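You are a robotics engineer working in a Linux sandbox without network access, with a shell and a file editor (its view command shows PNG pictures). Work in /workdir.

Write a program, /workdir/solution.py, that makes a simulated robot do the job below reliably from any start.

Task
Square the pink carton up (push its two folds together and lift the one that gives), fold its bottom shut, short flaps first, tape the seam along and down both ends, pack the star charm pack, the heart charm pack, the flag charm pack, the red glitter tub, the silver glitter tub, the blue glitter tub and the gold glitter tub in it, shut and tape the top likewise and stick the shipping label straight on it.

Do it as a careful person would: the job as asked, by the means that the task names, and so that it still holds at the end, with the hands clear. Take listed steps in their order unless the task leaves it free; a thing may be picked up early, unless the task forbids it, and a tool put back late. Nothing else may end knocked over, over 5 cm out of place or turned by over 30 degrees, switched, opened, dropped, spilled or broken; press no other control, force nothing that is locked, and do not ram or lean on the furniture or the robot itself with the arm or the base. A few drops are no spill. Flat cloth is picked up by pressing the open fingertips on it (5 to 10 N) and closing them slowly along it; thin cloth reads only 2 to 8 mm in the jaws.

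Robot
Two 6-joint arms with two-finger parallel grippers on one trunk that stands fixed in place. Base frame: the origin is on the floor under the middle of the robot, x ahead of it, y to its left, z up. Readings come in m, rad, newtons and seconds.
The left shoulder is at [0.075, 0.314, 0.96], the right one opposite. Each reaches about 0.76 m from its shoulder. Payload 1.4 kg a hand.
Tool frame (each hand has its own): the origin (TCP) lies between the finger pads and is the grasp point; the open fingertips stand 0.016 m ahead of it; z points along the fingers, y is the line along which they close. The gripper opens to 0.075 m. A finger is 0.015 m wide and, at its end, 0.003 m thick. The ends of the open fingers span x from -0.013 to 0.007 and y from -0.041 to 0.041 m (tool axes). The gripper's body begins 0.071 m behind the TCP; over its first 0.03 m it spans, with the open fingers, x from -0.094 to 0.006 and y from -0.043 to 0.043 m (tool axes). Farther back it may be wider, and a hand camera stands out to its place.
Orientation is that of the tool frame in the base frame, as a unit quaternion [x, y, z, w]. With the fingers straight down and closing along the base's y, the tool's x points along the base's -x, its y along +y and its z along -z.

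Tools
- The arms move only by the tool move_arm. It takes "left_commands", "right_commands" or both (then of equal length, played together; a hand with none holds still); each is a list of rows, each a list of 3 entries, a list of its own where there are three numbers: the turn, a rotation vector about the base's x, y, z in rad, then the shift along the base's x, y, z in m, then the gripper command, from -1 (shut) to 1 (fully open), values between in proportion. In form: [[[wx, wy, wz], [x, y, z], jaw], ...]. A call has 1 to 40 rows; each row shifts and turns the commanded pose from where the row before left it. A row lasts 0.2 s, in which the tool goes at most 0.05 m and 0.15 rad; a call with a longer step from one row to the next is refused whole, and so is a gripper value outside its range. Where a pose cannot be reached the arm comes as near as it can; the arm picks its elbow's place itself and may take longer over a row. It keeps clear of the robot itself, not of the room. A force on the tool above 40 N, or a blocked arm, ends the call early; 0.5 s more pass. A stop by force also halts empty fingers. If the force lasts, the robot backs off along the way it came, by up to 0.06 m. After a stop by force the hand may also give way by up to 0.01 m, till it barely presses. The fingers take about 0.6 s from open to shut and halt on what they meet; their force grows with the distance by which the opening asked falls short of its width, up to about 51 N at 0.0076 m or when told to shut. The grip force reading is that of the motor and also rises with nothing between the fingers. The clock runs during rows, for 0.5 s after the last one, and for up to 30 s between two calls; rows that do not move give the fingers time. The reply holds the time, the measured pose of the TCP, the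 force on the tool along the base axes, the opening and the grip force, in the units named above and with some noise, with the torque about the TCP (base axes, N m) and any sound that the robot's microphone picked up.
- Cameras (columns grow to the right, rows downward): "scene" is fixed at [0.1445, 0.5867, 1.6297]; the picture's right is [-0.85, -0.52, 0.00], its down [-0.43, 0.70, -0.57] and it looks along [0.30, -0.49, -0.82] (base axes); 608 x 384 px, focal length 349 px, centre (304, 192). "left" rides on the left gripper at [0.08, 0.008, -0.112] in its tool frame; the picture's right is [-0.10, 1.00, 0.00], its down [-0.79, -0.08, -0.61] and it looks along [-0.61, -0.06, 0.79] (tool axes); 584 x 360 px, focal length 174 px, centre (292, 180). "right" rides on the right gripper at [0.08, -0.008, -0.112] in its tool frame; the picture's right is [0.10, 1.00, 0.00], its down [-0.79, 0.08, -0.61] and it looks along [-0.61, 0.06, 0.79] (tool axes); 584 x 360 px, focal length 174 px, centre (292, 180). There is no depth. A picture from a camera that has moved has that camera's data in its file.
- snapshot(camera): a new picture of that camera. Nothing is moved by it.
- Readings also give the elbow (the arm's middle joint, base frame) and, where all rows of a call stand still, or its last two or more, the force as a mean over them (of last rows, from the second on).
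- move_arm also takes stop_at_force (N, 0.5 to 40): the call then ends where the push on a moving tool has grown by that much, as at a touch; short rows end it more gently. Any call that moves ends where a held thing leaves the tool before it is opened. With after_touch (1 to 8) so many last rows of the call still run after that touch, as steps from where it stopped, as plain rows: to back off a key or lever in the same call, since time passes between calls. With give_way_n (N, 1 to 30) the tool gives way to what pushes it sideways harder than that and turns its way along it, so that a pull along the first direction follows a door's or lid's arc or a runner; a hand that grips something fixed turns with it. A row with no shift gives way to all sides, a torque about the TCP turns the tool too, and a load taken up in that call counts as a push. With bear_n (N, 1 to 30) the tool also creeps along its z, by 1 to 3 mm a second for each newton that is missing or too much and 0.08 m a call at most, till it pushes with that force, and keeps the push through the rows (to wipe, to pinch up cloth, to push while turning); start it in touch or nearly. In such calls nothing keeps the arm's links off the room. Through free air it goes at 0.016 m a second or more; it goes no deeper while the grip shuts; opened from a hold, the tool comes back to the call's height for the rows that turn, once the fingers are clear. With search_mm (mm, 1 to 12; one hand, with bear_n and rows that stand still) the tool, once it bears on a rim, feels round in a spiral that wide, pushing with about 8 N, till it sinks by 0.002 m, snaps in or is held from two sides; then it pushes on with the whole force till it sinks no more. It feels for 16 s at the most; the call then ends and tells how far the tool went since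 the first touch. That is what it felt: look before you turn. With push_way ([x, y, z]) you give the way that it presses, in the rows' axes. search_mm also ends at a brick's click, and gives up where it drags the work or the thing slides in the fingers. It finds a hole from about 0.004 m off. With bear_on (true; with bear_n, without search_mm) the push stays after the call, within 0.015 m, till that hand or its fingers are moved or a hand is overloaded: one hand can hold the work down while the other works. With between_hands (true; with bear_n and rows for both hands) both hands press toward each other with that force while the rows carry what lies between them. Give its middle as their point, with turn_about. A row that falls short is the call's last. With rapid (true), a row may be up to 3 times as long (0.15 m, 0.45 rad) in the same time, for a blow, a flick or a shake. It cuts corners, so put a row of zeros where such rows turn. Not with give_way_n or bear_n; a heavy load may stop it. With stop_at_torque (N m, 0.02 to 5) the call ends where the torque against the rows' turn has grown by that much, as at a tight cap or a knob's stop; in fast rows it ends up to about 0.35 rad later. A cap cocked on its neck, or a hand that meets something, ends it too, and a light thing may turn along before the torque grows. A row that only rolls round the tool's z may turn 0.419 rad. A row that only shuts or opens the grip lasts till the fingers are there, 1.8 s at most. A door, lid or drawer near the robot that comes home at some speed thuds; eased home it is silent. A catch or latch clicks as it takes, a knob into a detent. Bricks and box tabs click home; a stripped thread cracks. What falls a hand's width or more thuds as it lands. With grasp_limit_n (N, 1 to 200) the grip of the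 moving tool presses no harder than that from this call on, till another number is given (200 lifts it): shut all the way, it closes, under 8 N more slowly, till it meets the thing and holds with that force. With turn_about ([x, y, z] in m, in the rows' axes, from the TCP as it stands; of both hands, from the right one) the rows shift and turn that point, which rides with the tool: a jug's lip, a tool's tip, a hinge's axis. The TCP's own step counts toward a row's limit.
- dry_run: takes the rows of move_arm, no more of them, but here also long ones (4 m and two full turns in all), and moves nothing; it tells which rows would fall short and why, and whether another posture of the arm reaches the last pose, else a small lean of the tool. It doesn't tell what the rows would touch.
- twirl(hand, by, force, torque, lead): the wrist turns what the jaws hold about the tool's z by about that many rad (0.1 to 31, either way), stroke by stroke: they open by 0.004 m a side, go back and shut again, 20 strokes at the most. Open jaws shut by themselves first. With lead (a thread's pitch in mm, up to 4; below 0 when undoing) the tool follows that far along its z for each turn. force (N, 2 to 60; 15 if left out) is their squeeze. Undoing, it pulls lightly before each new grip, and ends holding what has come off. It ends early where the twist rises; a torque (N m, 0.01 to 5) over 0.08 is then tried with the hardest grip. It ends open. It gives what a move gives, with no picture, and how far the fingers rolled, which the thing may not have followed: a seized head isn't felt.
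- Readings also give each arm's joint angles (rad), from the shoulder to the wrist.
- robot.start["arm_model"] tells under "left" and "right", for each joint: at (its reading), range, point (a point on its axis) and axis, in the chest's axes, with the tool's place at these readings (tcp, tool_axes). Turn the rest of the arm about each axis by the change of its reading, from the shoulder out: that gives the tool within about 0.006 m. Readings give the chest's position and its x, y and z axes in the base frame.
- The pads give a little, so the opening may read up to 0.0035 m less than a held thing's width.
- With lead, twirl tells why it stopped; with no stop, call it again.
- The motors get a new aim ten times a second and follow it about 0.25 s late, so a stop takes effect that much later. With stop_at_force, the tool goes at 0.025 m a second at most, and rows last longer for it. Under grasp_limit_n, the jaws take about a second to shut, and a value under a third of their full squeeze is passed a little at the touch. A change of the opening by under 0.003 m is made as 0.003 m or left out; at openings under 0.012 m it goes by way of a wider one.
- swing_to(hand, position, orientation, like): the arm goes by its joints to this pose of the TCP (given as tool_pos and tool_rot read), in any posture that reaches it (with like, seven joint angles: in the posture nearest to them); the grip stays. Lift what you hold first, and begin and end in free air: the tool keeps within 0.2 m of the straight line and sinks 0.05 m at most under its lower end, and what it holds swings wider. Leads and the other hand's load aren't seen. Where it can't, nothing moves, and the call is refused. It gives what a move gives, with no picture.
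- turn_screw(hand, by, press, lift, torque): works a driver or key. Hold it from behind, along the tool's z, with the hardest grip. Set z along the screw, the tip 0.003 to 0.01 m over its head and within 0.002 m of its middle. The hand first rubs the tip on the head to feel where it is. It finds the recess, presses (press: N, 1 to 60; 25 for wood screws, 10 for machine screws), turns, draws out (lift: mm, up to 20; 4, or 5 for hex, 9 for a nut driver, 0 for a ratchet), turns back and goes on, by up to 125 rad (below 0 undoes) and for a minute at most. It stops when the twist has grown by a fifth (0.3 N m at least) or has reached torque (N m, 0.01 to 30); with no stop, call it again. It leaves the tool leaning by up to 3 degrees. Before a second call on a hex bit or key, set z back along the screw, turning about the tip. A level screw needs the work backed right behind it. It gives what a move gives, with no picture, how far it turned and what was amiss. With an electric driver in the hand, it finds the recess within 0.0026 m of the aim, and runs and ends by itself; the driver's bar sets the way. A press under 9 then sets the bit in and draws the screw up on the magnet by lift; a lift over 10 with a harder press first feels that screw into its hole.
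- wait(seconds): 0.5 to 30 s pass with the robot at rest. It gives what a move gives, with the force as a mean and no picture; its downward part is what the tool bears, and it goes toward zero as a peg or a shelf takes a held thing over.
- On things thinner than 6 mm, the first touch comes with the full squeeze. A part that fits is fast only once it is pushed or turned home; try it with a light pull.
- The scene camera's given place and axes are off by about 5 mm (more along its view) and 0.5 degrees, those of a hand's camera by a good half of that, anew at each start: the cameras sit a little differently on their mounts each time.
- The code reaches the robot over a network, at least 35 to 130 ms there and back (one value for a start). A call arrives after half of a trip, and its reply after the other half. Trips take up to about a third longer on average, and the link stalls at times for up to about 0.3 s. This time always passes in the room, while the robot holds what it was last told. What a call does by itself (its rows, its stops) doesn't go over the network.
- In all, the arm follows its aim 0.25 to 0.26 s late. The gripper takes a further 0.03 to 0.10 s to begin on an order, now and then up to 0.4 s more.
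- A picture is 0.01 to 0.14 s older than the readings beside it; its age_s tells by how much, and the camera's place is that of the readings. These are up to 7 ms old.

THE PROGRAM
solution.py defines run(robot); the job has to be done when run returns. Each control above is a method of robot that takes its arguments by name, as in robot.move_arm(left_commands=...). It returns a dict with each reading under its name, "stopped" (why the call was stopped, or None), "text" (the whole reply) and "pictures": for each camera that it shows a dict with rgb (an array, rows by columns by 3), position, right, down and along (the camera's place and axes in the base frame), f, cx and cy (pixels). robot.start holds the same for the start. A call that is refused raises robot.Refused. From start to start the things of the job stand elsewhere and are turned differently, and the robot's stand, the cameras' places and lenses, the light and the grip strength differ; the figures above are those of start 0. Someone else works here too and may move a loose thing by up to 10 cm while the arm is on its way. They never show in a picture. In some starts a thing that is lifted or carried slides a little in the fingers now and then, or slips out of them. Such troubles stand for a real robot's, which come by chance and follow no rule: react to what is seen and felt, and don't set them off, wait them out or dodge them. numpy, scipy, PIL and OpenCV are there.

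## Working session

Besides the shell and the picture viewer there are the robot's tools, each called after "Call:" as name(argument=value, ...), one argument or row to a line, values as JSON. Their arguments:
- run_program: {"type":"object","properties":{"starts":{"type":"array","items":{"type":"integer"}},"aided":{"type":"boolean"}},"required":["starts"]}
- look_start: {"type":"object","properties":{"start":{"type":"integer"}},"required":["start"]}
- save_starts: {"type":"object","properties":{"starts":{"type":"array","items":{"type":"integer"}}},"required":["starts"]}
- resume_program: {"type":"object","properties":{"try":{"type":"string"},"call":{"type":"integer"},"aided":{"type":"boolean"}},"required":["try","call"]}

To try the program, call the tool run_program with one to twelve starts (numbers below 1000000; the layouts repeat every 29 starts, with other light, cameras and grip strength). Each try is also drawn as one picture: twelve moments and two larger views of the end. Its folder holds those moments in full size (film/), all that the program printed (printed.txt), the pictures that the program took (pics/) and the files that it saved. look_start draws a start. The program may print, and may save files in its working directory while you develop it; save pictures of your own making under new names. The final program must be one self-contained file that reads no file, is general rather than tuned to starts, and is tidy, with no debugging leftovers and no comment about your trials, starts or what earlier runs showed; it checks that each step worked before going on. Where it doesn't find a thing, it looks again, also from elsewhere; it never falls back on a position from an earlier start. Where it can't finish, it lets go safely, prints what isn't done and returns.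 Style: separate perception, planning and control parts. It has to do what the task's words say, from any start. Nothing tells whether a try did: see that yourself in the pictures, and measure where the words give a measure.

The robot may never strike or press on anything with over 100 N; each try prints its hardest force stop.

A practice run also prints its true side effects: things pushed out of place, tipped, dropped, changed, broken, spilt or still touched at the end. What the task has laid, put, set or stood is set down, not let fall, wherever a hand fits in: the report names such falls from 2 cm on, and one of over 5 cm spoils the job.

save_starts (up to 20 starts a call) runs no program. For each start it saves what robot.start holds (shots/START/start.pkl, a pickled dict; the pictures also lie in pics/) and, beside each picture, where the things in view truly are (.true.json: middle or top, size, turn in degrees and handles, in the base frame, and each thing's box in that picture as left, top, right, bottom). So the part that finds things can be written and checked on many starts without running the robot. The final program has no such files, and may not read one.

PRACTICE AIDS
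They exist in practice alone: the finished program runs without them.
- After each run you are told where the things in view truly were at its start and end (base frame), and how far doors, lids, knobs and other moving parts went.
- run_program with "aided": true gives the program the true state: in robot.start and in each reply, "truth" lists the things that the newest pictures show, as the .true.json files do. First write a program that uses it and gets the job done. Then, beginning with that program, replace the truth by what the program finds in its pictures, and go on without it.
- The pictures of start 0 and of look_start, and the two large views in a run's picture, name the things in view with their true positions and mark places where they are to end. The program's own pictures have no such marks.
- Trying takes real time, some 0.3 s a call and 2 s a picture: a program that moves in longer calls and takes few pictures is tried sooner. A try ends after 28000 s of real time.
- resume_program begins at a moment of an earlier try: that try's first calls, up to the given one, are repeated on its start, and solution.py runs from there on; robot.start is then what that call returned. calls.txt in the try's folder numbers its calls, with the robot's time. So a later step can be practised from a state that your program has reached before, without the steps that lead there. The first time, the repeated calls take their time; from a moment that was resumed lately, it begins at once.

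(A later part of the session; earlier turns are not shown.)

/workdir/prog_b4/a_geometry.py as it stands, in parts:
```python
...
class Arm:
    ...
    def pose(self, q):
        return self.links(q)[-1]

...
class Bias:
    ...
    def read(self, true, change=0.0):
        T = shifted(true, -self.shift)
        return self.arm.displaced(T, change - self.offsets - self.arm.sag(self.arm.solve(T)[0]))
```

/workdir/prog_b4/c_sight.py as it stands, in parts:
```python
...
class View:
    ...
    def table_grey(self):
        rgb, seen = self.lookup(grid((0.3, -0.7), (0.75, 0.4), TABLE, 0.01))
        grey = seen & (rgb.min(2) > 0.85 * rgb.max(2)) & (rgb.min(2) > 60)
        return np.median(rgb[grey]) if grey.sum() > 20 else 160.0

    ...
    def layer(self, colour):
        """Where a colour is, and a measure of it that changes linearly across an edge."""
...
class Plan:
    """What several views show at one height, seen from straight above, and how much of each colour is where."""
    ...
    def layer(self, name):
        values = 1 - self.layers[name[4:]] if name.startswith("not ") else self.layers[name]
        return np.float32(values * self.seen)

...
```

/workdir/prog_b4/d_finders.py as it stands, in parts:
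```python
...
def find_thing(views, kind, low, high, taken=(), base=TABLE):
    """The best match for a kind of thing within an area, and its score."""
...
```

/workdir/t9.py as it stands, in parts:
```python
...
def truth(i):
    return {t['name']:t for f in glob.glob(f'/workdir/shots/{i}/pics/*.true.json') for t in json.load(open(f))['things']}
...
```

```bash
cd /workdir; cat vw.py; python3 vw.py 2 061_start24:21 061_start24:26 061_start24:45 061_start24:47; grep -n "lay the carton\|^== " runs/061_start21/printed.txt | head -20; awk '/^== 9 /,0' runs/061_start21/printed.txt | cut -c1-220 | head -50
```

```text
"""python3 vw.py cols RUN_startS:k[:x,y,w,h,zoom] ..: saved views, whole"""
import sys,pickle; sys.path.insert(0,'/workdir/prog')
from z_job import *
cols=int(sys.argv[1]); ims=[]
for a in sys.argv[2:]:
    r,k,*c=a.split(':'); v=pickle.load(open(f'/workdir/runs/{r}/v{int(k):03d}.pkl','rb')); im=v.rgb
    if c: x,y,w,h=map(int,c[0].split(',')); im=im[y:y+h,x:x+w]
    im=cv2.resize(im,(608,384),interpolation=cv2.INTER_CUBIC)
    if v.camera!='scene': im=im[::-1,::-1].copy()
    cv2.putText(im,a[4:],(4,16),0,0.5,(0,255,0),1); ims.append(im)
while len(ims)%cols: ims.append(ims[0]*0)
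cv2.imwrite('/workdir/v/a.png',np.vstack([np.hstack(ims[i:i+cols]) for i in range(0,len(ims),cols)])[...,::-1])
4:== 1 find the things: t=87.5 call 45
6:== 2 lay the gun aside: t=88.6 call 46
44:== 3 make room: t=146.2 call 92
76:== 4 square the carton up: t=185.6 call 145
94:== 5 stand it bottom up: t=213.7 call 161
133:== 6 fold the bottom's short flaps: t=271.2 call 204
165:== 7 start the bottom's first long flap: t=314.7 call 259
185:== 8 fold the bottom's long flaps: t=339.0 call 293
286:== 9 tape the bottom: t=483.9 call 443
318:## TROUBLE call 488 t=522 lay the carton on its side: the arm was stopped: right hand out of reach, approached as far as the arm can ['cleared:54', 'lay_down:71', 'lead:28', 'move:139', 'play:162']
323:## TROUBLE call 490 t=523 lay the carton on its side: the arm was stopped: right hand out of reach, approached as far as the arm can ['recover:76', 'let_go:67', 'back_off:52', 'move:139', 'play:162']
328:## TROUBLE call 492 t=524 lay the carton on its side: the arm was stopped: right hand out of reach, approached as far as the arm can ['recover:76', 'let_go:67', 'back_off:52', 'move:139', 'play:162']
330:TROUBLE lay the carton on its side : the arm was stopped: right hand out of reach, approached as far as the arm can @ ['persist:86', 'recover:76', 'let_go:67', 'back_off:52']
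== 9 tape the bottom: t=483.9 call 443
   carton [73, 74, 75] (499,-167) y-38 l4 f(92,89,89,90) a0.79 n252 err(-1,-4,1) -0.3 | C(552,-106,866) y142 t90 bbf=90 bw=93 fbf=90 rbf=90 rw=87
   star charm pack [73, 74, 75] (549,83) s0.79 err(-6,-9) -2 z0.753 t0
   silver glitter tub [73, 74, 75] (537,58) s0.49 err(56,-24) 0 z0.758 t0
   silver glitter tub [73, 74, 75] (591,169) s0.55 err(110,87) 0 z0.758 t0
   red glitter tub [73, 74, 75] (620,104) s0.68 err(-12,-10) 0 z0.758 t0
[490] close:21 l(526,-38,904) e(-1,0,-2) F(1,0,1) w0 r(385,-226,912) e(-3,1,1) F(-1,0,2) w0 | C(552,-106,866) y142 t90 bbf=90 bw=93 fbf=90 rbf=90 rw=87
[491] close:22 l(514,-54,902) e(-1,-1,-5) F(7,-2,-1) w0 r(400,-213,909) e(-1,0,-2) F(-4,0,-1) w0 | C(552,-106,866) y142 t90 bbf=90 bw=93 fbf=90 rbf=90 rw=87
[492] lead:28 l(509,-60,905) e(-3,-3,-1) F(8,9,0) w0 r(409,-207,915) e(5,0,3) F(-10,-9,0) w0 | C(552,-104,866) y143 t89 bbf=90 bw=93 fbf=90 rbf=90 rw=87
[494] lead:28 l(519,-62,911) e(4,-2,5) F(3,12,1) w0 r(405,-196,911) e(6,-2,0) F(-4,-12,3) w0 | C(561,-107,874) y137 t93 bbf=90 bw=93 fbf=90 rbf=90 rw=87
[495] lead:28 l(525,-61,908) e(4,-1,1) F(3,9,0) w0 r(393,-180,910) e(1,0,-2) F(-4,-8,2) w0 | C(558,-113,870) y129 t91 bbf=90 bw=93 fbf=90 rbf=90 rw=87
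[496] lead:28 l(526,-62,908) e(0,-1,1) F(2,9,0) w0 r(384,-169,909) e(-3,0,-2) F(-4,-7,1) w0 | C(554,-116,869) y124 t91 bbf=90 bw=93 fbf=90 rbf=90 rw=87
[498] part:39 l(562,-41,970) e(3,-2,3) F(-10,2,-1) w0 r(356,-191,971) e(2,0,-1) F(0,1,-2) w0 | C(553,-115,866) y124 t90 bbf=90 bw=93 fbf=90 rbf=90 rw=87
   carton [76, 77, 78] (486,-156) y-56 l4 f(90,91,89,90) a0.83 n222 err(0,-2,1) -0.0 | C(553,-115,866) y124 t90 bbf=90 bw=93 fbf=90 lbf=90 rbf=90 rw=87
   star charm pack [76, 77, 78] (551,92) s0.90 err(-4,0) -1 z0.753 t0
   silver glitter tub [76, 77, 78] (476,82) s0.93 err(-5,0) 0 z0.758 t0
   red glitter tub [76, 77, 78] (627,115) s0.85 err(-5,1) 0 z0.758 t0
   carton [79, 80, 81] (487,-154) y-56 l4 f(89,93,89,90) a0.79 n203 err(0,0,1) -0.0 | C(553,-115,866) y124 t90 bbf=90 fbf=90 lbf=90 lw=87 rbf=90 rw=87
   star charm pack [79, 80, 81] (548,88) s0.90 err(-7,-4) 0 z0.753 t0
   silver glitter tub [79, 80, 81] (475,79) s0.95 err(-6,-3) 0 z0.758 t0
   red glitter tub [79, 80, 81] (625,116) s0.63 err(-7,2) 0 z0.758 t0
[510] close:21 l(390,-39,888) e(0,-1,2) F(1,-1,3) w0 r(556,-287,888) e(0,1,0) F(-4,2,0) w0 | bbf=90 lbf=90 lw=87 rbf=90 rw=87
[511] close:22 l(401,-55,889) e(1,-1,2) F(-2,3,1) w0 r(545,-272,885) e(0,0,-3) F(7,-3,-1) w0 | bbf=90 lbf=90 lw=87 rbf=90 rw=87
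[512] lead:28 l(404,-59,892) e(0,-1,5) F(-10,14,2) w0 r(543,-265,886) e(0,3,-2) F(9,-10,-2) w0 | bbf=90 lbf=90 lw=87 rbf=90 rw=87
[514] lead:28 l(429,-46,889) e(5,5,2) F(-4,10,6) w0 r(526,-273,887) e(-3,4,0) F(9,-12,-2) w0 | bbf=90 lbf=90 lw=87 rbf=90 rw=87
[515] lead:28 l(453,-44,887) e(1,0,1) F(-6,14,4) w0 r(509,-283,886) e(-2,3,-1) F(7,-12,-2) w0 | bbf=90 fbf=90 lbf=90 lw=87 rw=87
[517] lead:28 l(478,-43,887) e(3,-1,1) F(-5,14,2) w0 r(494,-288,887) e(-2,3,0) F(5,-13,-2) w0 | bbf=90 lbf=90 lw=87 rbf=90 rw=87
[518] lead:28 l(474,-45,907) e(-1,-3,-4) F(0,10,-4) w0 r(498,-289,915) e(2,2,4) F(2,-11,-4) w0 | bbf=90 lbf=90 lw=87 rbf=90 rw=87
[519] lead:28 l(464,-47,923) e(0,-3,0) F(-1,9,-3) w0 r(492,-291,931) e(7,2,7) F(-3,-9,-1) w0 | bbf=90 bw=93 lbf=90 lw=87 rw=87
[521] lead:28 l(454,-48,934) e(-1,-3,3) F(-7,13,-1) w0 r(480,-292,934) e(3,3,2) F(-5,-9,-2) w0 | bbf=90 fbf=90 lbf=90 lw=87 rw=87
      ! {'right hand out of reach, approached as far as the arm can': 'row 3 (row 3: joint 4 at its end (1 is at the shoulder); short by 0.002 m and 0.052 rad)'}

## TROUBLE call 488 t=522 lay the carton on its side: the arm was stopped: right hand out of reach, approached as far as the arm can ['cleared:54', 'lay_down:71', 'lead:28', 'move:139', 'play:162']
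[522] lead:28 l(448,-51,930) e(1,-2,2) F(-8,12,-2) w0 r(470,-290,932) e(-1,3,2) F(-1,-9,0) w0 | bbf=90 fbf=90 lbf=90 lw=87 rw=87
Trying again: the arm was stopped: right hand out of reach, approached as far as the arm can.
      ! {'right hand out of reach, approached as far as the arm can': 'row 1 (row 1: joint 4 at its end (1 is at the shoulder); short by 0.008 m and 0.0 rad)'}

## TROUBLE call 490 t=523 lay the carton on its side: the arm was stopped: right hand out of reach, approached as far as the arm can ['recover:76', 'let_go:67', 'back_off:52', 'move:139', 'play:162']
[523] back_off:52 l(442,-48,937) e(0,0,0) F(-2,9,-4) w0 r(462,-289,932) e(0,0,0) F(8,-10,-1) w0 | bbf=90 fbf=90 lbf=90 lw=87 rw=87
Trying again: the arm was stopped: right hand out of reach, approached as far as the arm can.
      ! {'right hand out of reach, approached as far as the arm can': 'row 2 (row 2: joint 4 at its end (1 is at the shoulder); short by 0.013 m and 0.0 rad)'}

## TROUBLE call 492 t=524 lay the carton on its side: the arm was stopped: right hand out of reach, approached as far as the arm can ['recover:76', 'let_go:67', 'back_off:52', 'move:139', 'play:162']
[524] back_off:52 l(442,-47,961) e(0,0,0) F(-2,6,-3) w0 r(449,-290,941) e(0,0,0) F(7,-8,0) w0 | bbf=90 lbf=90 lw=87 rbf=90 rw=87
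TROUBLE lay the carton on its side : the arm was stopped: right hand out of reach, approached as far as the arm can @ ['persist:86', 'recover:76', 'let_go:67', 'back_off:52']
bbf=90 lbf=90 lw=87 rbf=90 rw=87
      ! {'right hand out of reach, approached as far as the arm can': 'row 2 (row 2: joint 4 at its end (1 is at the shoulder); short by 0.013 m and 0.0 rad)'}

## TROUBLE call 495 t=526 withdraw: the arm was stopped: right hand out of reach, approached as far as the arm can ['let_go:67', 'back_off:52', 'move:139', 'play:162']
[526] back_off:52 l(440,-43,980) e(0,0,0) F(1,4,-4) w0 r(437,-287,952) e(0,0,0) F(7,-6,0) w0 | 
```

View /workdir/v/a.png

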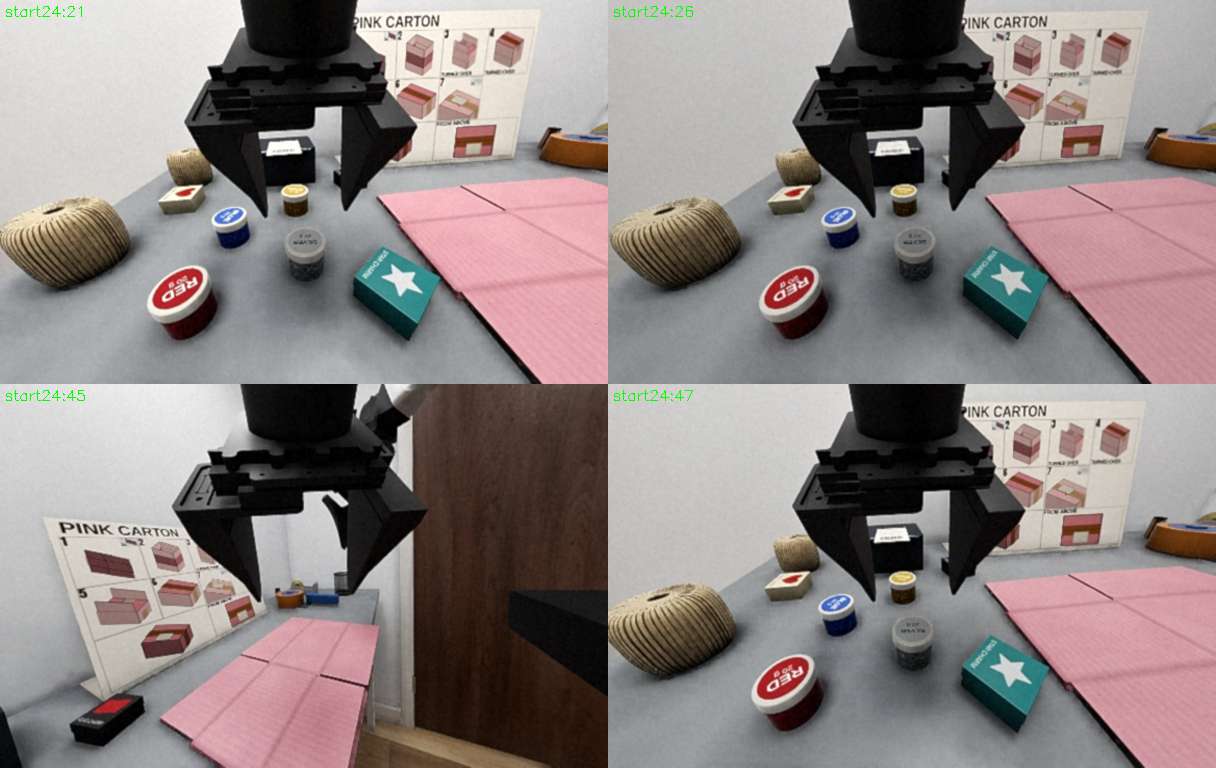

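```bash
cd /workdir; sed -n 1,215p prog/c_sight.py
```

```text
from b_things import *

# ---------------------------------------------------------------------------------------------------------------------
# Perception: pictures, and fitting the outlines of models to them
# ---------------------------------------------------------------------------------------------------------------------

BALL = np.array([unit(p) for p in itertools.product((-1, 0, 1), repeat=3) if any(p)])


def sample(image, pixels):
    flat = np.asarray(pixels, np.float32).reshape(-1, 2).clip(-1e4, 1e4)
    padded = np.resize(flat, (-(-len(flat) // 1024) * 1024, 2)).reshape(-1, 1024, 2)
    values = cv2.remap(image, padded[..., 0], padded[..., 1], cv2.INTER_LINEAR, borderMode=cv2.BORDER_REPLICATE)
    return values.reshape((-1,) + image.shape[2:])[:len(flat)].reshape(np.shape(pixels)[:-1] + image.shape[2:])


def balanced(rgb):
    """The picture with its colour cast taken out, judged by the grey table and walls."""
    few = rgb[::3, ::3].reshape(-1, 3)
    log = np.log(few + 4)
    red, blue = log[:, 0] - log[:, 1], log[:, 2] - log[:, 1]
    grey = (few[:, 1] > 50) & (few.max(1) < 250) & (abs(red) < 0.13) & (abs(blue) < 0.2)
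    cast = vec(np.median(red[grey]), 0, np.median(blue[grey])) if grey.sum() > 300 else np.zeros(3)
    return (rgb * np.exp(-cast)).astype(np.float32)


def grid(low, high, height, step):
    """Level points in rows along x and columns along y."""
    x, y = np.meshgrid(*(np.arange(a, b, step) for a, b in zip(low, high)), indexing="ij")
    return np.dstack([x, y, np.full_like(x, height)])


def camera_pose(picture):
    return frame(picture["position"], axes(picture["along"], x=picture["right"]))


class View:
    """A picture, the pose of the camera that took it, and which of its pixels the robot itself hides."""

    # Ranges of log(red / green) and log(blue / green), and a mix of the channels that steps across the colour's edge.
    COLOURS = {"pink": ((0.15, 0.85), (-0.06, 0.35), (1.0, -1.8, 0.8)),
               "orange": ((0.3, 1.5), (-4.0, -0.55), (0.7, 0.3, -1.0)),
               "blue": ((-4.0, -0.25), (0.3, 3.0), (-1.0, 0.0, 1.0))}

    def __init__(self, camera, picture):
        self.camera, self.given = camera, camera_pose(picture)
        self.pose = self.given
        self.rgb = cv2.GaussianBlur(balanced(np.asarray(picture["rgb"], np.float32)), (0, 0), 0.6)
        self.f, self.centre = picture["f"], vec(picture["cx"] - 0.5, picture["cy"] - 0.5)
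        self.clear = np.zeros(self.rgb.shape[:2], np.float32)
        self.clear[2:-2, 2:-2] = 1
        self.layers = {}

    def pixels(self, local):
        return local[..., :2] / np.maximum(local[..., 2:], 2e-3) * self.f + self.centre

    def project(self, points):
        return self.pixels(apply(inv(self.pose), points))

    def silhouette(self, parts):
        """The mask of convex parts, given in the camera's frame."""
        mask = np.zeros(self.rgb.shape[:2], np.uint8)
        for part in parts:
            if part[:, 2].max() > 0.01:
                hull = cv2.convexHull((self.pixels(part).clip(-2e4, 2e4) * 16).astype(np.int32))
                cv2.fillConvexPoly(mask, hull, 1, shift=4)
        return mask

    def hide(self, parts, T=np.eye(4), margin=6):
        mask = self.silhouette([apply(inv(self.pose) @ T, part) for part in parts])
        self.clear[cv2.dilate(mask, np.ones((2 * margin + 1,) * 2, np.uint8)) > 0] = 0

    def hide_balls(self, spheres):
        self.hide([ball[:3] + ball[3] * BALL for ball in spheres if apply(inv(self.pose), ball[:3])[2] > ball[3]], margin=1)

    def without(self, parts):
        """A copy in which some convex parts hide what lies behind them."""
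        other = copy.copy(self)
        other.clear = self.clear.copy()
        other.hide(parts, margin=2)
        return other

    def above_row(self, row):
        """A copy in which all that lies above a row is in sight."""
        other = copy.copy(self)
        other.clear = np.zeros_like(self.clear)
        other.clear[2:row, 2:-2] = 1
        return other

    def lookup(self, points):
        """The colours at points of the room, and which of the points are in sight."""
        pixels = self.project(points)
        return sample(self.rgb, pixels), sample(self.clear, pixels) > 0.99

    def table_grey(self):
        rgb, seen = self.lookup(grid((0.3, -0.7), (0.75, 0.4), TABLE, 0.01))
        grey = seen & (rgb.min(2) > 0.85 * rgb.max(2)) & (rgb.min(2) > 60)
        return np.median(rgb[grey]) if grey.sum() > 20 else 160.0

    def edges(self):
        if "edges" not in self.layers:
            green = np.log(self.rgb[..., 1] + 20)
            slope = np.hypot(cv2.Sobel(green, -1, 1, 0), cv2.Sobel(green, -1, 0, 1)) / 8
            self.layers["edges"] = cv2.GaussianBlur(np.float32(ramp(slope, 0.015, 0.1)), (0, 0), 1.0)
        return self.layers["edges"]

    def layer(self, colour):
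        """Where a colour is, and a measure of it that changes linearly across an edge."""
        if colour == "black":
            light = self.rgb.mean(2)
            return np.float32(light < 0.45 * np.percentile(light[::4, ::4], 80)), -light
        if colour == "lit pink":
            mask, amount = self.layer("pink")
            red = self.rgb[..., 0]
            return mask * (red > 0.78 * cv2.dilate(red * mask, np.ones((9, 9), np.uint8))), red + 0.5 * amount
        if colour == "deep blue":
            mask, amount = self.layer("blue")
            return mask * (amount > 0.5 * cv2.dilate(amount, np.ones((15, 15), np.uint8))), self.rgb[..., 2].copy()
        if colour not in self.layers:
            (red_low, red_high), (blue_low, blue_high), mix = self.COLOURS[colour]
            log = np.log(self.rgb + 4)
            red, blue = log[..., 0] - log[..., 1], log[..., 2] - log[..., 1]
            mask = (red > red_low) & (red < red_high) & (blue > blue_low) & (blue < blue_high) & (self.rgb.max(2) > 28)
            self.layers[colour] = mask.astype(np.float32), self.rgb @ np.float32(mix)
        return self.layers[colour]


def ramp(value, low, high):
    return np.clip((value - low) / (high - low), 0, 1)


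class Plan:
    """What several views show at one height, seen from straight above, and how much of each colour is where."""

    def __init__(self, views, low, high, height, step):
        self.points, self.step = grid(low, high, height, step), step
        total, weights = np.full(self.points.shape, 1e-6), np.full(self.points.shape[:2], 1e-6)
        for view in views:
            rgb, seen = view.lookup(self.points)
            ray = view.pose[:3, 3] - self.points
            weight = seen * (ray[..., 2].clip(0) / (ray * ray).sum(2)) ** 3
            total += rgb * (weight / view.table_grey())[..., None]
            weights += weight
        self.seen, self.rgb = weights > 0.002, np.float32(total / weights[..., None])
        log = np.log(self.rgb + 0.03)
        red, blue, light = log[..., 0] - log[..., 1], log[..., 2] - log[..., 1], self.rgb.mean(2)
        around = cv2.medianBlur(np.uint8(100 * light.clip(0.75, 1.2)), 2 * round(0.05 / step) + 1) / 100
        light, tint = light / around, np.hypot(red, blue)
        slopes = [cv2.Sobel(cv2.GaussianBlur(np.log(self.rgb + 0.15), (0, 0), 0.001 / step), -1, *way) / (8 * step)
                  for way in ((1, 0), (0, 1))]
        self.layers = {
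            "edge": ramp(np.linalg.norm(np.dstack(slopes), axis=2), 20, 120),
            "teal": ramp(red, -0.1, -0.3) * ramp(abs(blue), 0.35, 0.2) * ramp(light, 0.3, 0.5),
            "red": ramp(red, 0.25, 0.6) * ramp(abs(blue), 0.6, 0.35) * ramp(self.rgb[..., 0], 0.4, 0.6),
            "blue": ramp(blue, 0.1, 0.3) * ramp(red, -0.05, -0.2) * ramp(self.rgb[..., 2], 0.25, 0.4),
            "yellow": ramp(blue, -0.15, -0.45) * ramp(red, 0.4, 0.28) * ramp(light, 0.6, 0.85),
            "orange": ramp(blue, -0.3, -0.6) * ramp(red, 0.25, 0.4),
            "cream": ramp(blue, -0.03, -0.09) * ramp(tint, 0.45, 0.3) * ramp(light, 0.95, 1.15),
            "white": ramp(tint, 0.3, 0.15) * ramp(light, 1.0, 1.25),
            "pale": ramp(light, 0.9, 1.2),
            "charcoal": ramp(light, 0.9, 0.6) * ramp(light, 0.1, 0.22) * ramp(red, 0.7, 0.4),
            "wood": ramp(red - blue, 0.25, 0.45) * ramp(blue, -0.1, -0.2),
            "odd": np.maximum(ramp(abs(light - 0.83), 0.3, 0.4), ramp(tint, 0.14, 0.22)),
            "table": ramp(tint, 0.22, 0.14) * ramp(red - blue, 0.09, 0.04) * ramp(light, 0.45, 0.6)}

    def layer(self, name):
        values = 1 - self.layers[name[4:]] if name.startswith("not ") else self.layers[name]
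        return np.float32(values * self.seen)

    def match(self, zones, shape, yaws, taken=()):
        """The place and yaw at which rings of given colours fit best, and the score, from 0 to 1.

        A zone is (inner size, outer size, colour); shape(u, v) is the size of the ring that a point lies on.
        """
        span = np.arange(-round(0.065 / self.step), round(0.065 / self.step) + 1) * self.step
        x, y = np.meshgrid(span, span, indexing="ij")
        free = np.ones(self.seen.shape, bool)
        for place in taken:
            free &= np.linalg.norm(self.points[..., :2] - place, axis=2) > 0.033
        scores = []
        for yaw in yaws:
            size, score = shape(x * cos(yaw) + y * sin(yaw), y * cos(yaw) - x * sin(yaw)), free * 1.0
            for inner, outer, colour in zones:
                ring = np.float32(ramp(size, inner - self.step / 2, inner + self.step / 2) *
                                  ramp(size, outer + self.step / 2, outer - self.step / 2))
                share = cv2.filter2D(self.layer(colour), -1, ring / ring.sum(), borderType=cv2.BORDER_CONSTANT)
                score = score * share.clip(0) ** (1 / len(zones))
            scores.append(score)
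        k, row, column = np.unravel_index(np.argmax(scores), np.shape(scores))
        return self.points[row, column, :2], yaws[k], scores[k][row, column]


def outline(view, parts, spacing=6.0):
    """Points on the joint outline of convex parts in the camera's frame: the two corners that each lies between,
    its share of the way from the first to the second, and the outward normal in the picture."""
    corners = np.vstack(parts)
    pixels, ends, shares, normals, first = view.pixels(corners), [], [], [], 0
    for part in parts:
        if part[:, 2].min() > 0.01:
            hull = first + cv2.convexHull(np.float32(pixels[first:first + len(part)]), returnPoints=False).ravel()
            for a, b in zip(hull, np.roll(hull, -1)):
                along = pixels[b] - pixels[a]
                length = np.hypot(*along)
                count = min(int(length / spacing + 0.6), 60)
                ends += [(a, b)] * count
                shares += [(k + 0.5) / count for k in range(count)]
                normals += [(along[1] / length, -along[0] / length)] * count if count else []
        first += len(part)
    if not ends:
        return np.zeros((0, 2), int), np.zeros((0, 1)), np.zeros((0, 2))
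    ends, shares, normals = np.array(ends), np.array(shares)[:, None], np.array(normals)
    at, covered = view.pixels(between(corners, ends, shares)), view.silhouette(parts).astype(np.float32)
    keep = (sample(view.clear, at) > 0.99) & (sample(covered, at + 1.5 * normals) + sample(covered, at + 4 * normals) < 0.6)
    return ends[keep], shares[keep], normals[keep]
```

```bash
cd /workdir; grep -H "silver glitter tub \[[0-9]*\] " runs/0{56,57,58,59,60,61}_start*/printed.txt | grep -v 061_start24 | sed 's/runs.//; s/.printed.txt: *silver glitter tub//' | awk '{print $1,$2,$4,$5}' | sort -k3 | head -40 | paste - - ; echo; for k in "red glitter" "blue glitter" "gold glitter" "star" "heart" "flag"; do echo $k $(grep -h "   $k.* \[[0-9]*\] " runs/0{58,59,60,61}_start*/printed.txt | grep -o ' s0\.[0-9]*' | sort | head -12); done
```

```text
061_start13/printed.txt: left=2 near=-30 far=-30	061_start17 [117] s0.46 err(4,-29)
059_start22 [126] s0.47 err(-11,-3)	061_start15 [135] s0.49 err(8,-26)
061_start17 [117] s0.52 err(87,-84)	059_start8 [25] s0.54 err(-6,4)
059_start8 [25] s0.55 err(-124,-56)	058_start24 [21] s0.57 err(-4,2)
058_start22 [28] s0.57 err(-6,3)	061_start11 [118] s0.57 err(-8,-25)
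061_start15 [135] s0.58 err(-55,-90)	060_start24 [21] s0.59 err(-4,2)
059_start24 [21] s0.59 err(-5,3)	061_start11 [118] s0.59 err(83,-75)
058_start24 [26] s0.60 err(-4,3)	059_start22 [126] s0.60 err(-55,39)
058_start22 [23] s0.60 err(-7,4)	059_start22 [23] s0.60 err(-7,4)
058_start22 [33] s0.63 err(-5,3)	059_start22 [23] s0.63 err(47,87)
061_start26 [119] s0.64 err(-6,-3)	061_start26 [119] s0.64 err(-6,-3)
058_start7 [28] s0.66 err(-12,3)	061_start23 [115] s0.66 err(-4,0)
061_start23 [115] s0.66 err(-4,0)	059_start24 [21] s0.67 err(-101,-57)
060_start24 [21] s0.67 err(-101,-57)	059_start7 [27] s0.67 err(-12,3)
059_start7 [27] s0.67 err(-12,3)	061_start11 [119] s0.68 err(1,-2)
061_start11 [119] s0.68 err(1,-2)	061_start11 [117] s0.69 err(-5,-1)
061_start11 [117] s0.69 err(-5,-1)	060_start1 [135] s0.70 err(-4,0)
060_start1 [135] s0.70 err(-4,0)	059_start20 [137] s0.70 err(-5,-2)
059_start20 [137] s0.70 err(-5,-2)	061_start13 [127] s0.71 err(-2,2)
061_start13 [127] s0.71 err(-2,2)	060_start1 [136] s0.71 err(-3,2)

red glitter s0.00 s0.46 s0.65 s0.65 s0.68 s0.68 s0.70 s0.70 s0.71 s0.71 s0.75 s0.76
blue glitter s0.68 s0.68 s0.71 s0.71 s0.72 s0.72 s0.72 s0.72 s0.75 s0.78 s0.78 s0.78
gold glitter s0.00 s0.46 s0.46 s0.51 s0.51 s0.58 s0.58 s0.66 s0.66 s0.66 s0.66 s0.71
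star s0.79 s0.83 s0.83 s0.85 s0.85 s0.85 s0.86 s0.86 s0.87 s0.87 s0.87 s0.88
heart s0.60 s0.60 s0.64 s0.64 s0.66 s0.66 s0.66 s0.66 s0.68 s0.68 s0.70 s0.70
flag s0.67 s0.67 s0.67 s0.67 s0.68 s0.68 s0.68 s0.68 s0.68 s0.68 s0.70 s0.70
```

```bash
cd /workdir; cat prog/a_geometry.py | sed -n 100,223p; cat prog/e_routes.py
```

```text
def pointing(yaw=0.0, pitch=0.0, roll=0.0, spin=0.0):
    """A tool's orientation: pitched forward from straight down, leant to the left by roll, turned to a yaw."""
    return rot(Z, yaw) @ rot(Y, -pitch) @ rot(X, roll) @ DOWN @ rot(Z, spin)


def blend(A, B, s):
    return frame(A[:3, 3] + s * (B[:3, 3] - A[:3, 3]), matrix(s * rotvec(B[:3, :3] @ A[:3, :3].T)) @ A[:3, :3])


def gap(A, B):
    """Distance and angle (rad) between two poses."""
    return np.linalg.norm(B[:3, 3] - A[:3, 3]), np.linalg.norm(rotvec(B[:3, :3] @ A[:3, :3].T))


def block(low, high):
    return np.array(list(itertools.product(*zip(low, high))), float)


def drum(centre, radius, low, high, corners=24):
    around = np.linspace(0, 360, corners, endpoint=False)
    return np.array([(centre[0] + radius * cos(a), centre[1] + radius * sin(a), z) for z in (low, high) for a in around])


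class Arm:
    """Closed-form kinematics of one arm; joint values as the robot reads them, without the fixed third."""

    LOW = vec(-2.583, -1.536, 0.035, -1.536, 0.035, -2.059)
    HIGH = vec(3.019, 2.059, 3.054, 1.536, 3.107, 2.059)
    UPPER, FORE, FORE_TILT = 0.264, np.hypot(0.245, 0.06), np.arctan2(0.06, 0.245)
    WRIST, TCP = 0.074, vec(0.044, 0.0, 0.1663)
    STIFFNESS = vec(320, 320, 320, 16, 14, 10.5)
    FLEX = vec(0, 0, 0, 0.009, 0.011, 0.018)
    EFFORT = vec(7, 7, 7, 2.2, 1.8, 0.8)
    AHEAD = np.array([[0.0, 0, 1], [0, 1, 0], [-1, 0, 0]])

    def __init__(self, hand):
        self.sign = -SIDE[hand]
        self.base = vec(0.06, 0.3 * SIDE[hand], 0.96)

    def links(self, q):
        """Shoulder, elbow, wrist pitch and wrist centre points, and the tool's pose."""
        R = matrix(Z * self.sign * q[0])
        shoulder = self.base + R @ (0.02 * X)
        R = R @ matrix(Y * q[1])
        elbow = shoulder + R @ (self.UPPER * Z)
        R = R @ matrix(Y * (q[2] - np.pi / 2))
        pitch = elbow + R @ vec(0.245, 0, 0.06)
        R = R @ matrix(Y * q[3])
        centre = pitch + R @ (self.WRIST * X)
        R = R @ matrix(Z * self.sign * (np.pi / 2 - q[4])) @ matrix(X * self.sign * q[5]) @ self.AHEAD
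        return shoulder, elbow, pitch, centre, frame(centre + R @ self.TCP, R)

    def pose(self, q):
        return self.links(q)[-1]

    def outreach(self, q):
        """How far the wrist is in front of the first joint's axis, over which that joint would have to spin round."""
        return (self.links(q)[3] - self.base) @ vec(np.cos(q[0]), np.sin(self.sign * q[0]), 0)

    def jacobian(self, q):
        shoulder, elbow, pitch, centre, T = self.links(q)
        level = vec(-np.sin(self.sign * q[0]), np.cos(q[0]), 0)
        wrist = np.cross(level, unit(centre - pitch))
        pivots = np.array([self.base, shoulder, elbow, pitch, centre, centre])
        turns = np.array([self.sign * Z, level, level, level, self.sign * wrist, self.sign * T[:3, 2]])
        return np.hstack([np.cross(turns, T[:3, 3] - pivots), turns]).T

    def torques(self, q, point, force):
        """The joint torques of a force at a point of the tool."""
        return self.jacobian(q).T @ np.r_[force, np.cross(self.pose(q)[:3, :3] @ point, force)]

    def sag(self, q):
        """How far the wrist bends under the hand's own weight, unseen by the motors."""
        return self.FLEX * self.torques(q, vec(-0.03, 0, -0.09), -9.5 * Z)

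    def solve(self, T):
        """Joint values for a pose and the least room (rad) they have to their ends; negative if out of reach."""
        R = T[:3, :3]
        w = T[:3, 3] - R @ self.TCP - self.base
        heading = np.arctan2(w[1], w[0])
        M = matrix(-heading * Z) @ R @ self.AHEAD.T
        pitch = np.arctan2(-M[2, 0], M[0, 0])
        yaw = np.arcsin(min(1.0, max(-1.0, M[1, 0])))
        roll = np.arctan2(-M[1, 2], M[1, 1])
        if pitch < -np.pi / 2:
            pitch += 2 * np.pi
        r = np.hypot(w[0], w[1]) - 0.02 - self.WRIST * np.cos(pitch)
        h = w[2] + self.WRIST * np.sin(pitch)
        cosine = (r * r + h * h - self.UPPER ** 2 - self.FORE ** 2) / (2 * self.UPPER * self.FORE)
        bend = np.arccos(min(1.0, max(-1.0, cosine)))
        q2 = np.arctan2(r, h) - np.arctan2(self.FORE * np.sin(bend), self.UPPER + self.FORE * np.cos(bend))
        q3 = bend + self.FORE_TILT
        q = vec(self.sign * heading, q2, q3, pitch - q2 - q3 + np.pi / 2, np.pi / 2 - self.sign * yaw, self.sign * roll)
        room = min((q - self.LOW).min(), (self.HIGH - q).min(), bend - 0.1)
        return q, (room if cosine < 1 else 0.9 - cosine)

    def displaced(self, T, change):
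        """The pose that the tool has when the joints differ by this much from those that give T."""
        q = self.solve(T)[0]
        return self.pose(q + change) @ inv(self.pose(q)) @ T


# The arms as they are planned with: calibration moves their bases to where they truly are.
ARMS = {hand: Arm(hand) for hand in HANDS}


@dataclass
class Bias:
    """How the truth differs from an arm's readings: joint offsets, a shift, and the camera's place on the tool."""

    arm: Arm
    mount: np.ndarray
    offsets: np.ndarray
    shift: np.ndarray

    def true(self, read, change=0.0):
        q = self.arm.solve(read)[0]
        return shifted(self.arm.displaced(read, self.offsets + self.arm.sag(q) + change), self.shift)

    def read(self, true, change=0.0):
        T = shifted(true, -self.shift)
        return self.arm.displaced(T, change - self.offsets - self.arm.sag(self.arm.solve(T)[0]))
from d_finders import *

# ---------------------------------------------------------------------------------------------------------------------
# Planning: ways through free air
# ---------------------------------------------------------------------------------------------------------------------

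TABLE_TOP = Solid(frame(), (0.1, -1.5, 0.0), (1.5, 1.5, TABLE))
STAND = [Solid(frame(), (-0.5, -0.5, 0.0), (0.165, 0.5, 0.89)), Solid(frame(), (-0.3, -0.37, 0.0), (0.04, 0.37, 1.04))]
FURNITURE = [TABLE_TOP, *STAND]
ROW_SHIFT, ROW_TURN = 0.041, 0.123


def clearance(own, solids, other=None):
    """The least room between spheres and the solids or another set of spheres."""
    least = min((solid.distance(own[:, :3]) - own[:, 3]).min() for solid in solids)
    if other is not None:
        apart = np.linalg.norm(own[:, None, :3] - other[:, :3], axis=2) - own[:, 3:] - other[:, 3]
        least = min(least, apart.min())
    return least


def route(hand, start, goal, solids, opening, load=(), other=None, margin=0.03):
    """Poses that lead from start to goal by the joints, with the arm raised as much as the obstacles ask for,
    and how much of the wanted room is missing on the way."""
    arm = ARMS[hand]
    a, b = arm.solve(start)[0], arm.solve(goal)[0]

    def free(q):
        return min(clearance(balls(hand, q, opening, load), solids, other), arm.outreach(q) - 0.02)

    s = np.linspace(0, 1, 33)
    first, last = min(margin, free(a) - 0.002), min(margin, free(b) - 0.002)
    wanted = np.minimum(np.interp(s, [0.05, 0.2], [first, margin]), np.interp(s, [0.8, 0.95], [margin, last]))
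    missing, way = np.inf, None
    for rise, delay in [(0, 0)] + list(itertools.product((0.07, 0.14, 0.22, 0.32, 0.45, 0.6), (0, 0.2))):
        along = np.clip((s - delay) / (1 - 2 * delay), 0, 1)
        path = a + np.outer(along * along * (3 - 2 * along) if delay else along, b - a)
        path[:, 1] -= rise * np.sin(np.pi * s).clip(0) ** 0.7
        short = max(room - free(q) for room, q in zip(wanted, path))
        if short < missing - 0.002:
            missing, way = short, path
        if missing <= 0:
            break
    poses = [arm.pose(q) for q in way]
    length = np.cumsum([0] + [max(shift / ROW_SHIFT, turn / ROW_TURN) for shift, turn in map(gap, poses, poses[1:])])
    marks = np.linspace(0, length[-1], int(np.ceil(length[-1])) + 1)[1:-1]
    return [arm.pose(vec(*(np.interp(mark, length, joint) for joint in way.T))) for mark in marks] + [goal], missing
```

```bash
cd /workdir; cat > evh.py <<'EOF'
"""hover views: scores at the true place and best elsewhere"""
import sys,re,glob,pickle; sys.path.insert(0,'/workdir/prog')
from z_job import *
def cases():
    out=[]
    for f in sorted(glob.glob('/workdir/runs/0[56][0189]_start*/printed.txt')):
        if f.split('/')[3][:3] not in ('058','059','060','061'): continue
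        seen=set()
        for m in re.finditer(r'   (\w+ (?:glitter tub|charm pack)) \[(\d+)\] ',open(f).read()):
            if m.groups() in seen: continue
            seen.add(m.groups()); out.append((f[:-11]+f'v{int(m[2]):03d}.pkl',m[1]))
    return out
def load(p):
    v=pickle.load(open(p,'rb')); v.rgb=np.float32(v.rgb); v.clear=np.float32(v.clear); return v
if __name__=='__main__':
    words=sys.argv[1:]
    R={}
    for p,name in cases():
        if not any(w in name for w in words): continue
        try: v=load(p)
        except FileNotFoundError: continue
        t=v.truth.get(name)
        if not t or t.get('tilt') or t['centre'][2]>0.76 : continue
        c=np.array(t['centre'][:2]); kind=next(k for k in GOODS if k.name==name)
        if np.linalg.norm(v.pose[:2,3]-c)>0.25: continue
        others=[np.array(x['centre'][:2]) for n,x in v.truth.items() if n!=name and ('tub' in n or 'pack' in n)]
        th,s=find_thing([v],kind,c-0.02,c+0.02,others)
        th2,s2=find_thing([v],kind,c-0.11,c+0.11,others+[c])
        R.setdefault(name,[]).append((s,np.linalg.norm(th.place-c)*1e3,s2,p[14:-4]))
    for name,r in R.items():
        r.sort(); print(name,len(r),'low:',[(round(a,2),int(b),p) for a,b,_,p in r[:6]]); print('   median',np.round(np.median([x[0] for x in r]),2),'far off',[(round(a,2),int(b),p) for a,b,_,p in r if b>14],'false',np.round(sorted(x[2] for x in r)[-8:],2))
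EOF
time python3 evh.py silver gold heart flag
```

```text
heart charm pack 104 low: [(np.float64(0.6), 1, '060_start28/v104'), (np.float64(0.65), 1, '061_start15/v126'), (np.float64(0.65), 3, '060_start1/v121'), (np.float64(0.66), 3, '059_start20/v128'), (np.float64(0.68), 1, '060_start6/v110'), (np.float64(0.7), 0, '061_start23/v103')]
   median 0.96 far off [] false [0.3  0.3  0.3  0.3  0.3  0.35 0.38 0.39]
flag charm pack 135 low: [(np.float64(0.67), 8, '059_start20/v115'), (np.float64(0.67), 4, '061_start23/v108'), (np.float64(0.68), 11, '060_start28/v107'), (np.float64(0.68), 3, '060_start3/v111'), (np.float64(0.68), 2, '061_start13/v112'), (np.float64(0.69), 2, '059_start20/v123')]
   median 0.82 far off [(np.float64(0.77), 15, '061_start17/v108'), (np.float64(0.78), 14, '059_start22/v116')] false [0.66 0.66 0.66 0.66 0.67 0.67 0.67 0.68]
gold glitter tub 111 low: [(np.float64(0.46), 3, '059_start20/v147'), (np.float64(0.51), 8, '060_start28/v128'), (np.float64(0.58), 3, '059_start0/v130'), (np.float64(0.66), 3, '061_start12/v126'), (np.float64(0.66), 3, '061_start13/v138'), (np.float64(0.71), 4, '059_start0/v129')]
   median 0.91 far off [(np.float64(0.8), 24, '060_start11/v028')] false [0.56 0.56 0.56 0.56 0.57 0.58 0.6  0.62]
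silver glitter tub 129 low: [(np.float64(0.45), 36, '061_start24/v078'), (np.float64(0.45), 9, '061_start24/v088'), (np.float64(0.46), 29, '061_start17/v117'), (np.float64(0.46), 37, '061_start24/v052'), (np.float64(0.47), 36, '061_start24/v057'), (np.float64(0.47), 9, '061_start24/v036')]
   median 0.89 far off [(np.float64(0.45), 36, '061_start24/v078'), (np.float64(0.46), 29, '061_start17/v117'), (np.float64(0.46), 37, '061_start24/v052'), (np.float64(0.47), 36, '061_start24/v057'), (np.float64(0.47), 36, '061_start24/v062'), (np.float64(0.49), 35, '061_start24/v047'), (np.float64(0.49), 27, '061_start15/v135'), (np.float64(0.5), 37, '061_start24/v083'), (np.float64(0.51), 36, '061_start24/v026'), (np.float64(0.51), 37, '061_start24/v021'), (np.float64(0.51), 34, '061_start24/v073'), (np.float64(0.58), 26, '061_start11/v118')] false [0.67 0.68 0.68 0.69 0.7  0.7  0.71 0.72]
real	1m29.455s
user	1m28.281s
sys	0m0.699s
```

```bash
cd /workdir; cat > evp.py <<'EOF'
from evh import *
L=[('061_start24/v021','silver'),('061_start24/v088','silver'),('061_start17/v117','silver'),('061_start15/v135','silver'),('061_start11/v118','silver'),('059_start22/v126','silver'),('059_start8/v025','silver'),('059_start20/v147','gold'),('060_start28/v128','gold'),('059_start0/v130','gold'),('060_start28/v104','heart'),('061_start15/v126','heart')]
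ims=[]
for p,n in L:
    v=load(f'runs/{p}.pkl'); kind=next(k for k in GOODS if n in k.name); c=np.array(v.truth[kind.name]['centre'][:2])
    P=Plan([v],c-0.07,c+0.07,TABLE+kind.height,0.001); im=np.uint8((P.rgb*130).clip(0,255))[::-1,::-1]
    e=np.uint8(255*P.layer('pale'))[::-1,::-1]
    im=cv2.resize(np.hstack([im,np.dstack([e]*3)]),None,fx=1.4,fy=1.4)[:196,:392].copy()
    l=P.rgb.mean(2); r=np.hypot(*(P.points[...,:2]-c).transpose(2,0,1))
    print(p,n,round(v.table_grey()),[round(float(np.median(l[(r>a)&(r<b)])),2) for a,b in ((0,.014),(.016,.019),(.023,.028),(.035,.06))])
    ims.append(im)
cv2.imwrite('v/a.png',np.vstack([np.hstack(ims[i:i+3]) for i in range(0,12,3)])[...,::-1])
EOF
python3 evp.py
```

```text
061_start24/v021 silver 162 [0.83, 0.94, 0.89, 0.86]
061_start24/v088 silver 156 [0.82, 0.96, 0.9, 0.86]
061_start17/v117 silver 146 [0.76, 0.93, 0.93, 0.98]
061_start15/v135 silver 145 [0.72, 0.87, 0.84, 0.79]
061_start11/v118 silver 170 [1.02, 1.06, 1.02, 0.97]
059_start22/v126 silver 172 [0.74, 0.74, 0.7, 0.82]
059_start8/v025 silver 139 [0.94, 1.0, 0.92, 0.95]
059_start20/v147 gold 174 [0.5, 0.79, 0.83, 0.82]
060_start28/v128 gold 189 [0.61, 0.96, 0.95, 0.93]
059_start0/v130 gold 165 [0.53, 0.9, 0.77, 0.74]
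060_start28/v104 heart 167 [1.24, 1.38, 1.25, 1.0]
061_start15/v126 heart 139 [1.21, 1.39, 1.28, 0.8]
```

View /workdir/v/a.png

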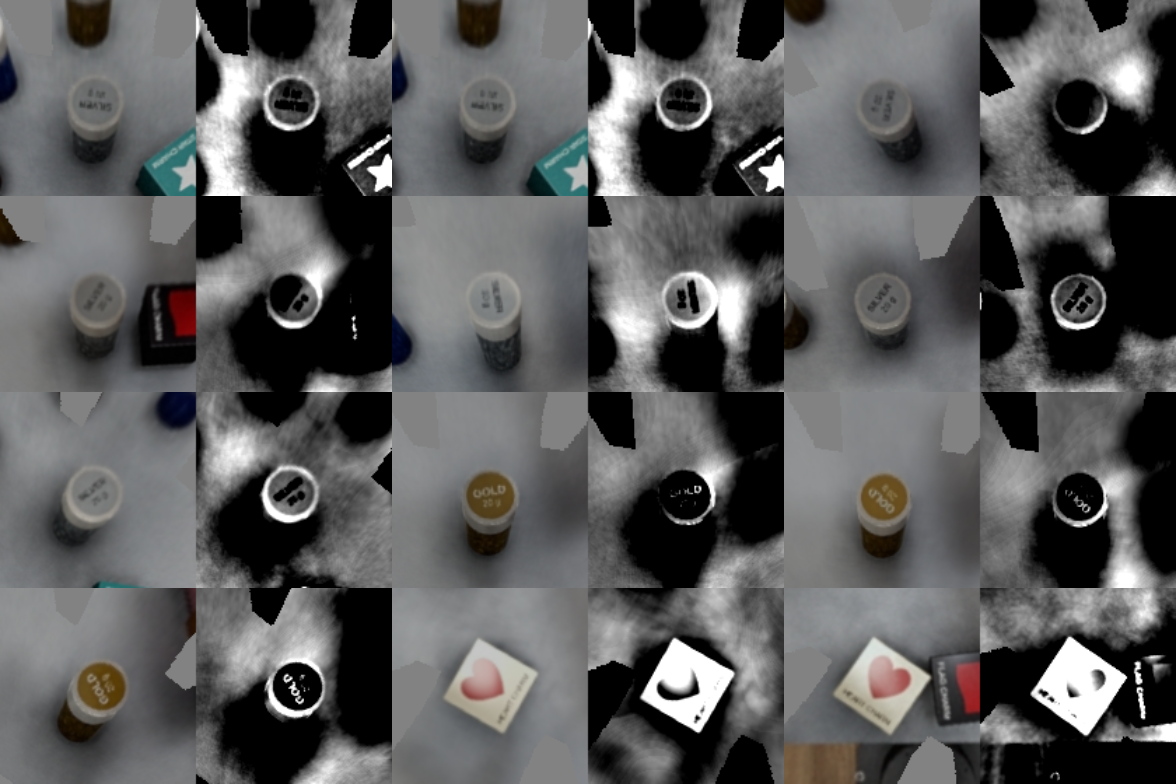

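```bash
cd /workdir; ls *.py | tr '\n' ' '; echo; ls runs | awk -F_ '{print $1}' | uniq -c | tail -45 | awk '{printf "%s:%s ",$2,$1}'; echo; ls runs/*/v001.pkl | cut -d/ -f2 | tr '\n' ' '
```

```text
build.py calib.py calib2.py calib3.py cks.py dev.py dry.py dry_more.py e1.py e2.py e3.py e4.py ed.py evh.py evp.py fa.py fa2.py fa3.py fake.py fake2.py fk.py gd.py gh.py gi.py gt.py gv.py lay.py mont.py rect.py rs.py rs2.py rw.py sh.py show.py solution.py stray.py t1.py t10.py t11.py t12.py t13.py t14.py t15.py t16.py t17.py t18.py t19.py t2.py t20.py t21.py t22.py t23.py t24.py t25.py t26.py t27.py t28.py t29.py t2b.py t3.py t30.py t31.py t32.py t33.py t34.py t35.py t36.py t37.py t38.py t39.py t4.py t40.py t41.py t42.py t43.py t44.py t45.py t46.py t47.py t48.py t5.py t5b.py t6.py t7.py t8.py t9.py top.py tp.py tv.py up.py v2.py vk.py vv.py vw.py 
017:1 018:1 019:1 020:1 021:1 022:1 023:1 024:1 025:1 026:1 027:1 028:1 029:1 030:1 031:1 032:1 033:1 034:1 035:1 036:1 037:1 038:1 039:12 040:3 041:1 042:1 043:1 044:1 045:1 046:1 047:1 048:1 049:1 050:1 051:1 052:1 053:1 054:1 055:1 056:1 057:1 058:12 059:12 060:12 061:12 
041_start10 042_start10 043_start10 044_start10 045_start10 046_start10 047_start10 048_start10 049_start10 052_start10 053_start10 055_start10 056_start10 057_start10 
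```

```bash
cd /workdir; cat tv.py; cat t20.py; ls -la /tmp/views.pkl; grep -l "find_goods" t*.py; cat $(grep -l "find_goods" t*.py | tail -1)
```

```text
from t19 import *
D=pickle.load(open('/tmp/views.pkl','rb'))
for i in D:
    for v in D[i][1]: v.rgb=v.rgb.astype(np.float32)
NAMES=['star charm pack','heart charm pack','flag charm pack','red glitter tub','silver glitter tub','blue glitter tub','gold glitter tub']
def true(i):
    T=truth(i)
    for v in D[i][1]: T.update({t['name']:t for t in v.truth})
    return T
from t19 import *
D={}
for i in STARTS:
    op,V,c1,ag=survey(i)
    for v in V: v.layers={}; v.rgb=v.rgb.astype(np.float16)
    D[i]=(op,V,c1)
pickle.dump(D,open('/tmp/views.pkl','wb'))
-rw-r--r-- 1 agent agent 508167861 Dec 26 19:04 /tmp/views.pkl
t2.py
import sys,glob,pickle; sys.path.insert(0,'/workdir/prog')
from z_job import *
np.set_printoptions(precision=3,suppress=True,linewidth=200)
ims=[]
for s,ck,ks in ((12,14,range(106,110)),(1,12,range(110,114)),(3,2,range(28,32)),(6,12,range(99,103))):
    d=f'runs/060_start{s}'; sc=pickle.load(open(glob.glob(f'{d}/ck_{ck:02d}*')[0],'rb'))['scene']
    V=[pickle.load(open(f'{d}/v{k:03d}.pkl','rb')) for k in ks]
    rest=[k for k in GOODS if k not in sc.packed]
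    sc.goods=find_goods([v.without(sc.carton.parts()+[x.corners() for x in sc.clutter if x.corners()[:,2].max()>0.9]) for v in V],rest,*GOODS_AREA,[sc.label.place])
    print(s,[v.camera for v in V],'front',sc.front,'side',sc.side)
    for kind in rest:
        known=sc.solids('table',kind)[len(STAND):]
        L=find_lumps(V,vec(sc.front+0.005,-0.35),vec(sc.front+0.42,sc.side-0.005),known)
        print('  ',kind.name,kind in sc.goods and sc.goods[kind].place,[(p.round(3).tolist(),round(y)) for p,y in L])
    P=Plan([v.without([x.corners() for x in sc.solids('table',*GOODS)[2:]]) for v in V],vec(0.2,-0.35),vec(0.8,0.4),TABLE+0.022,0.002); ims.append(np.uint8(np.vstack([P.rgb*150,np.dstack([P.layer('odd')*255]*3)]).clip(0,255)))
cv2.imwrite('v/a.png',np.hstack(ims)[...,::-1])
```

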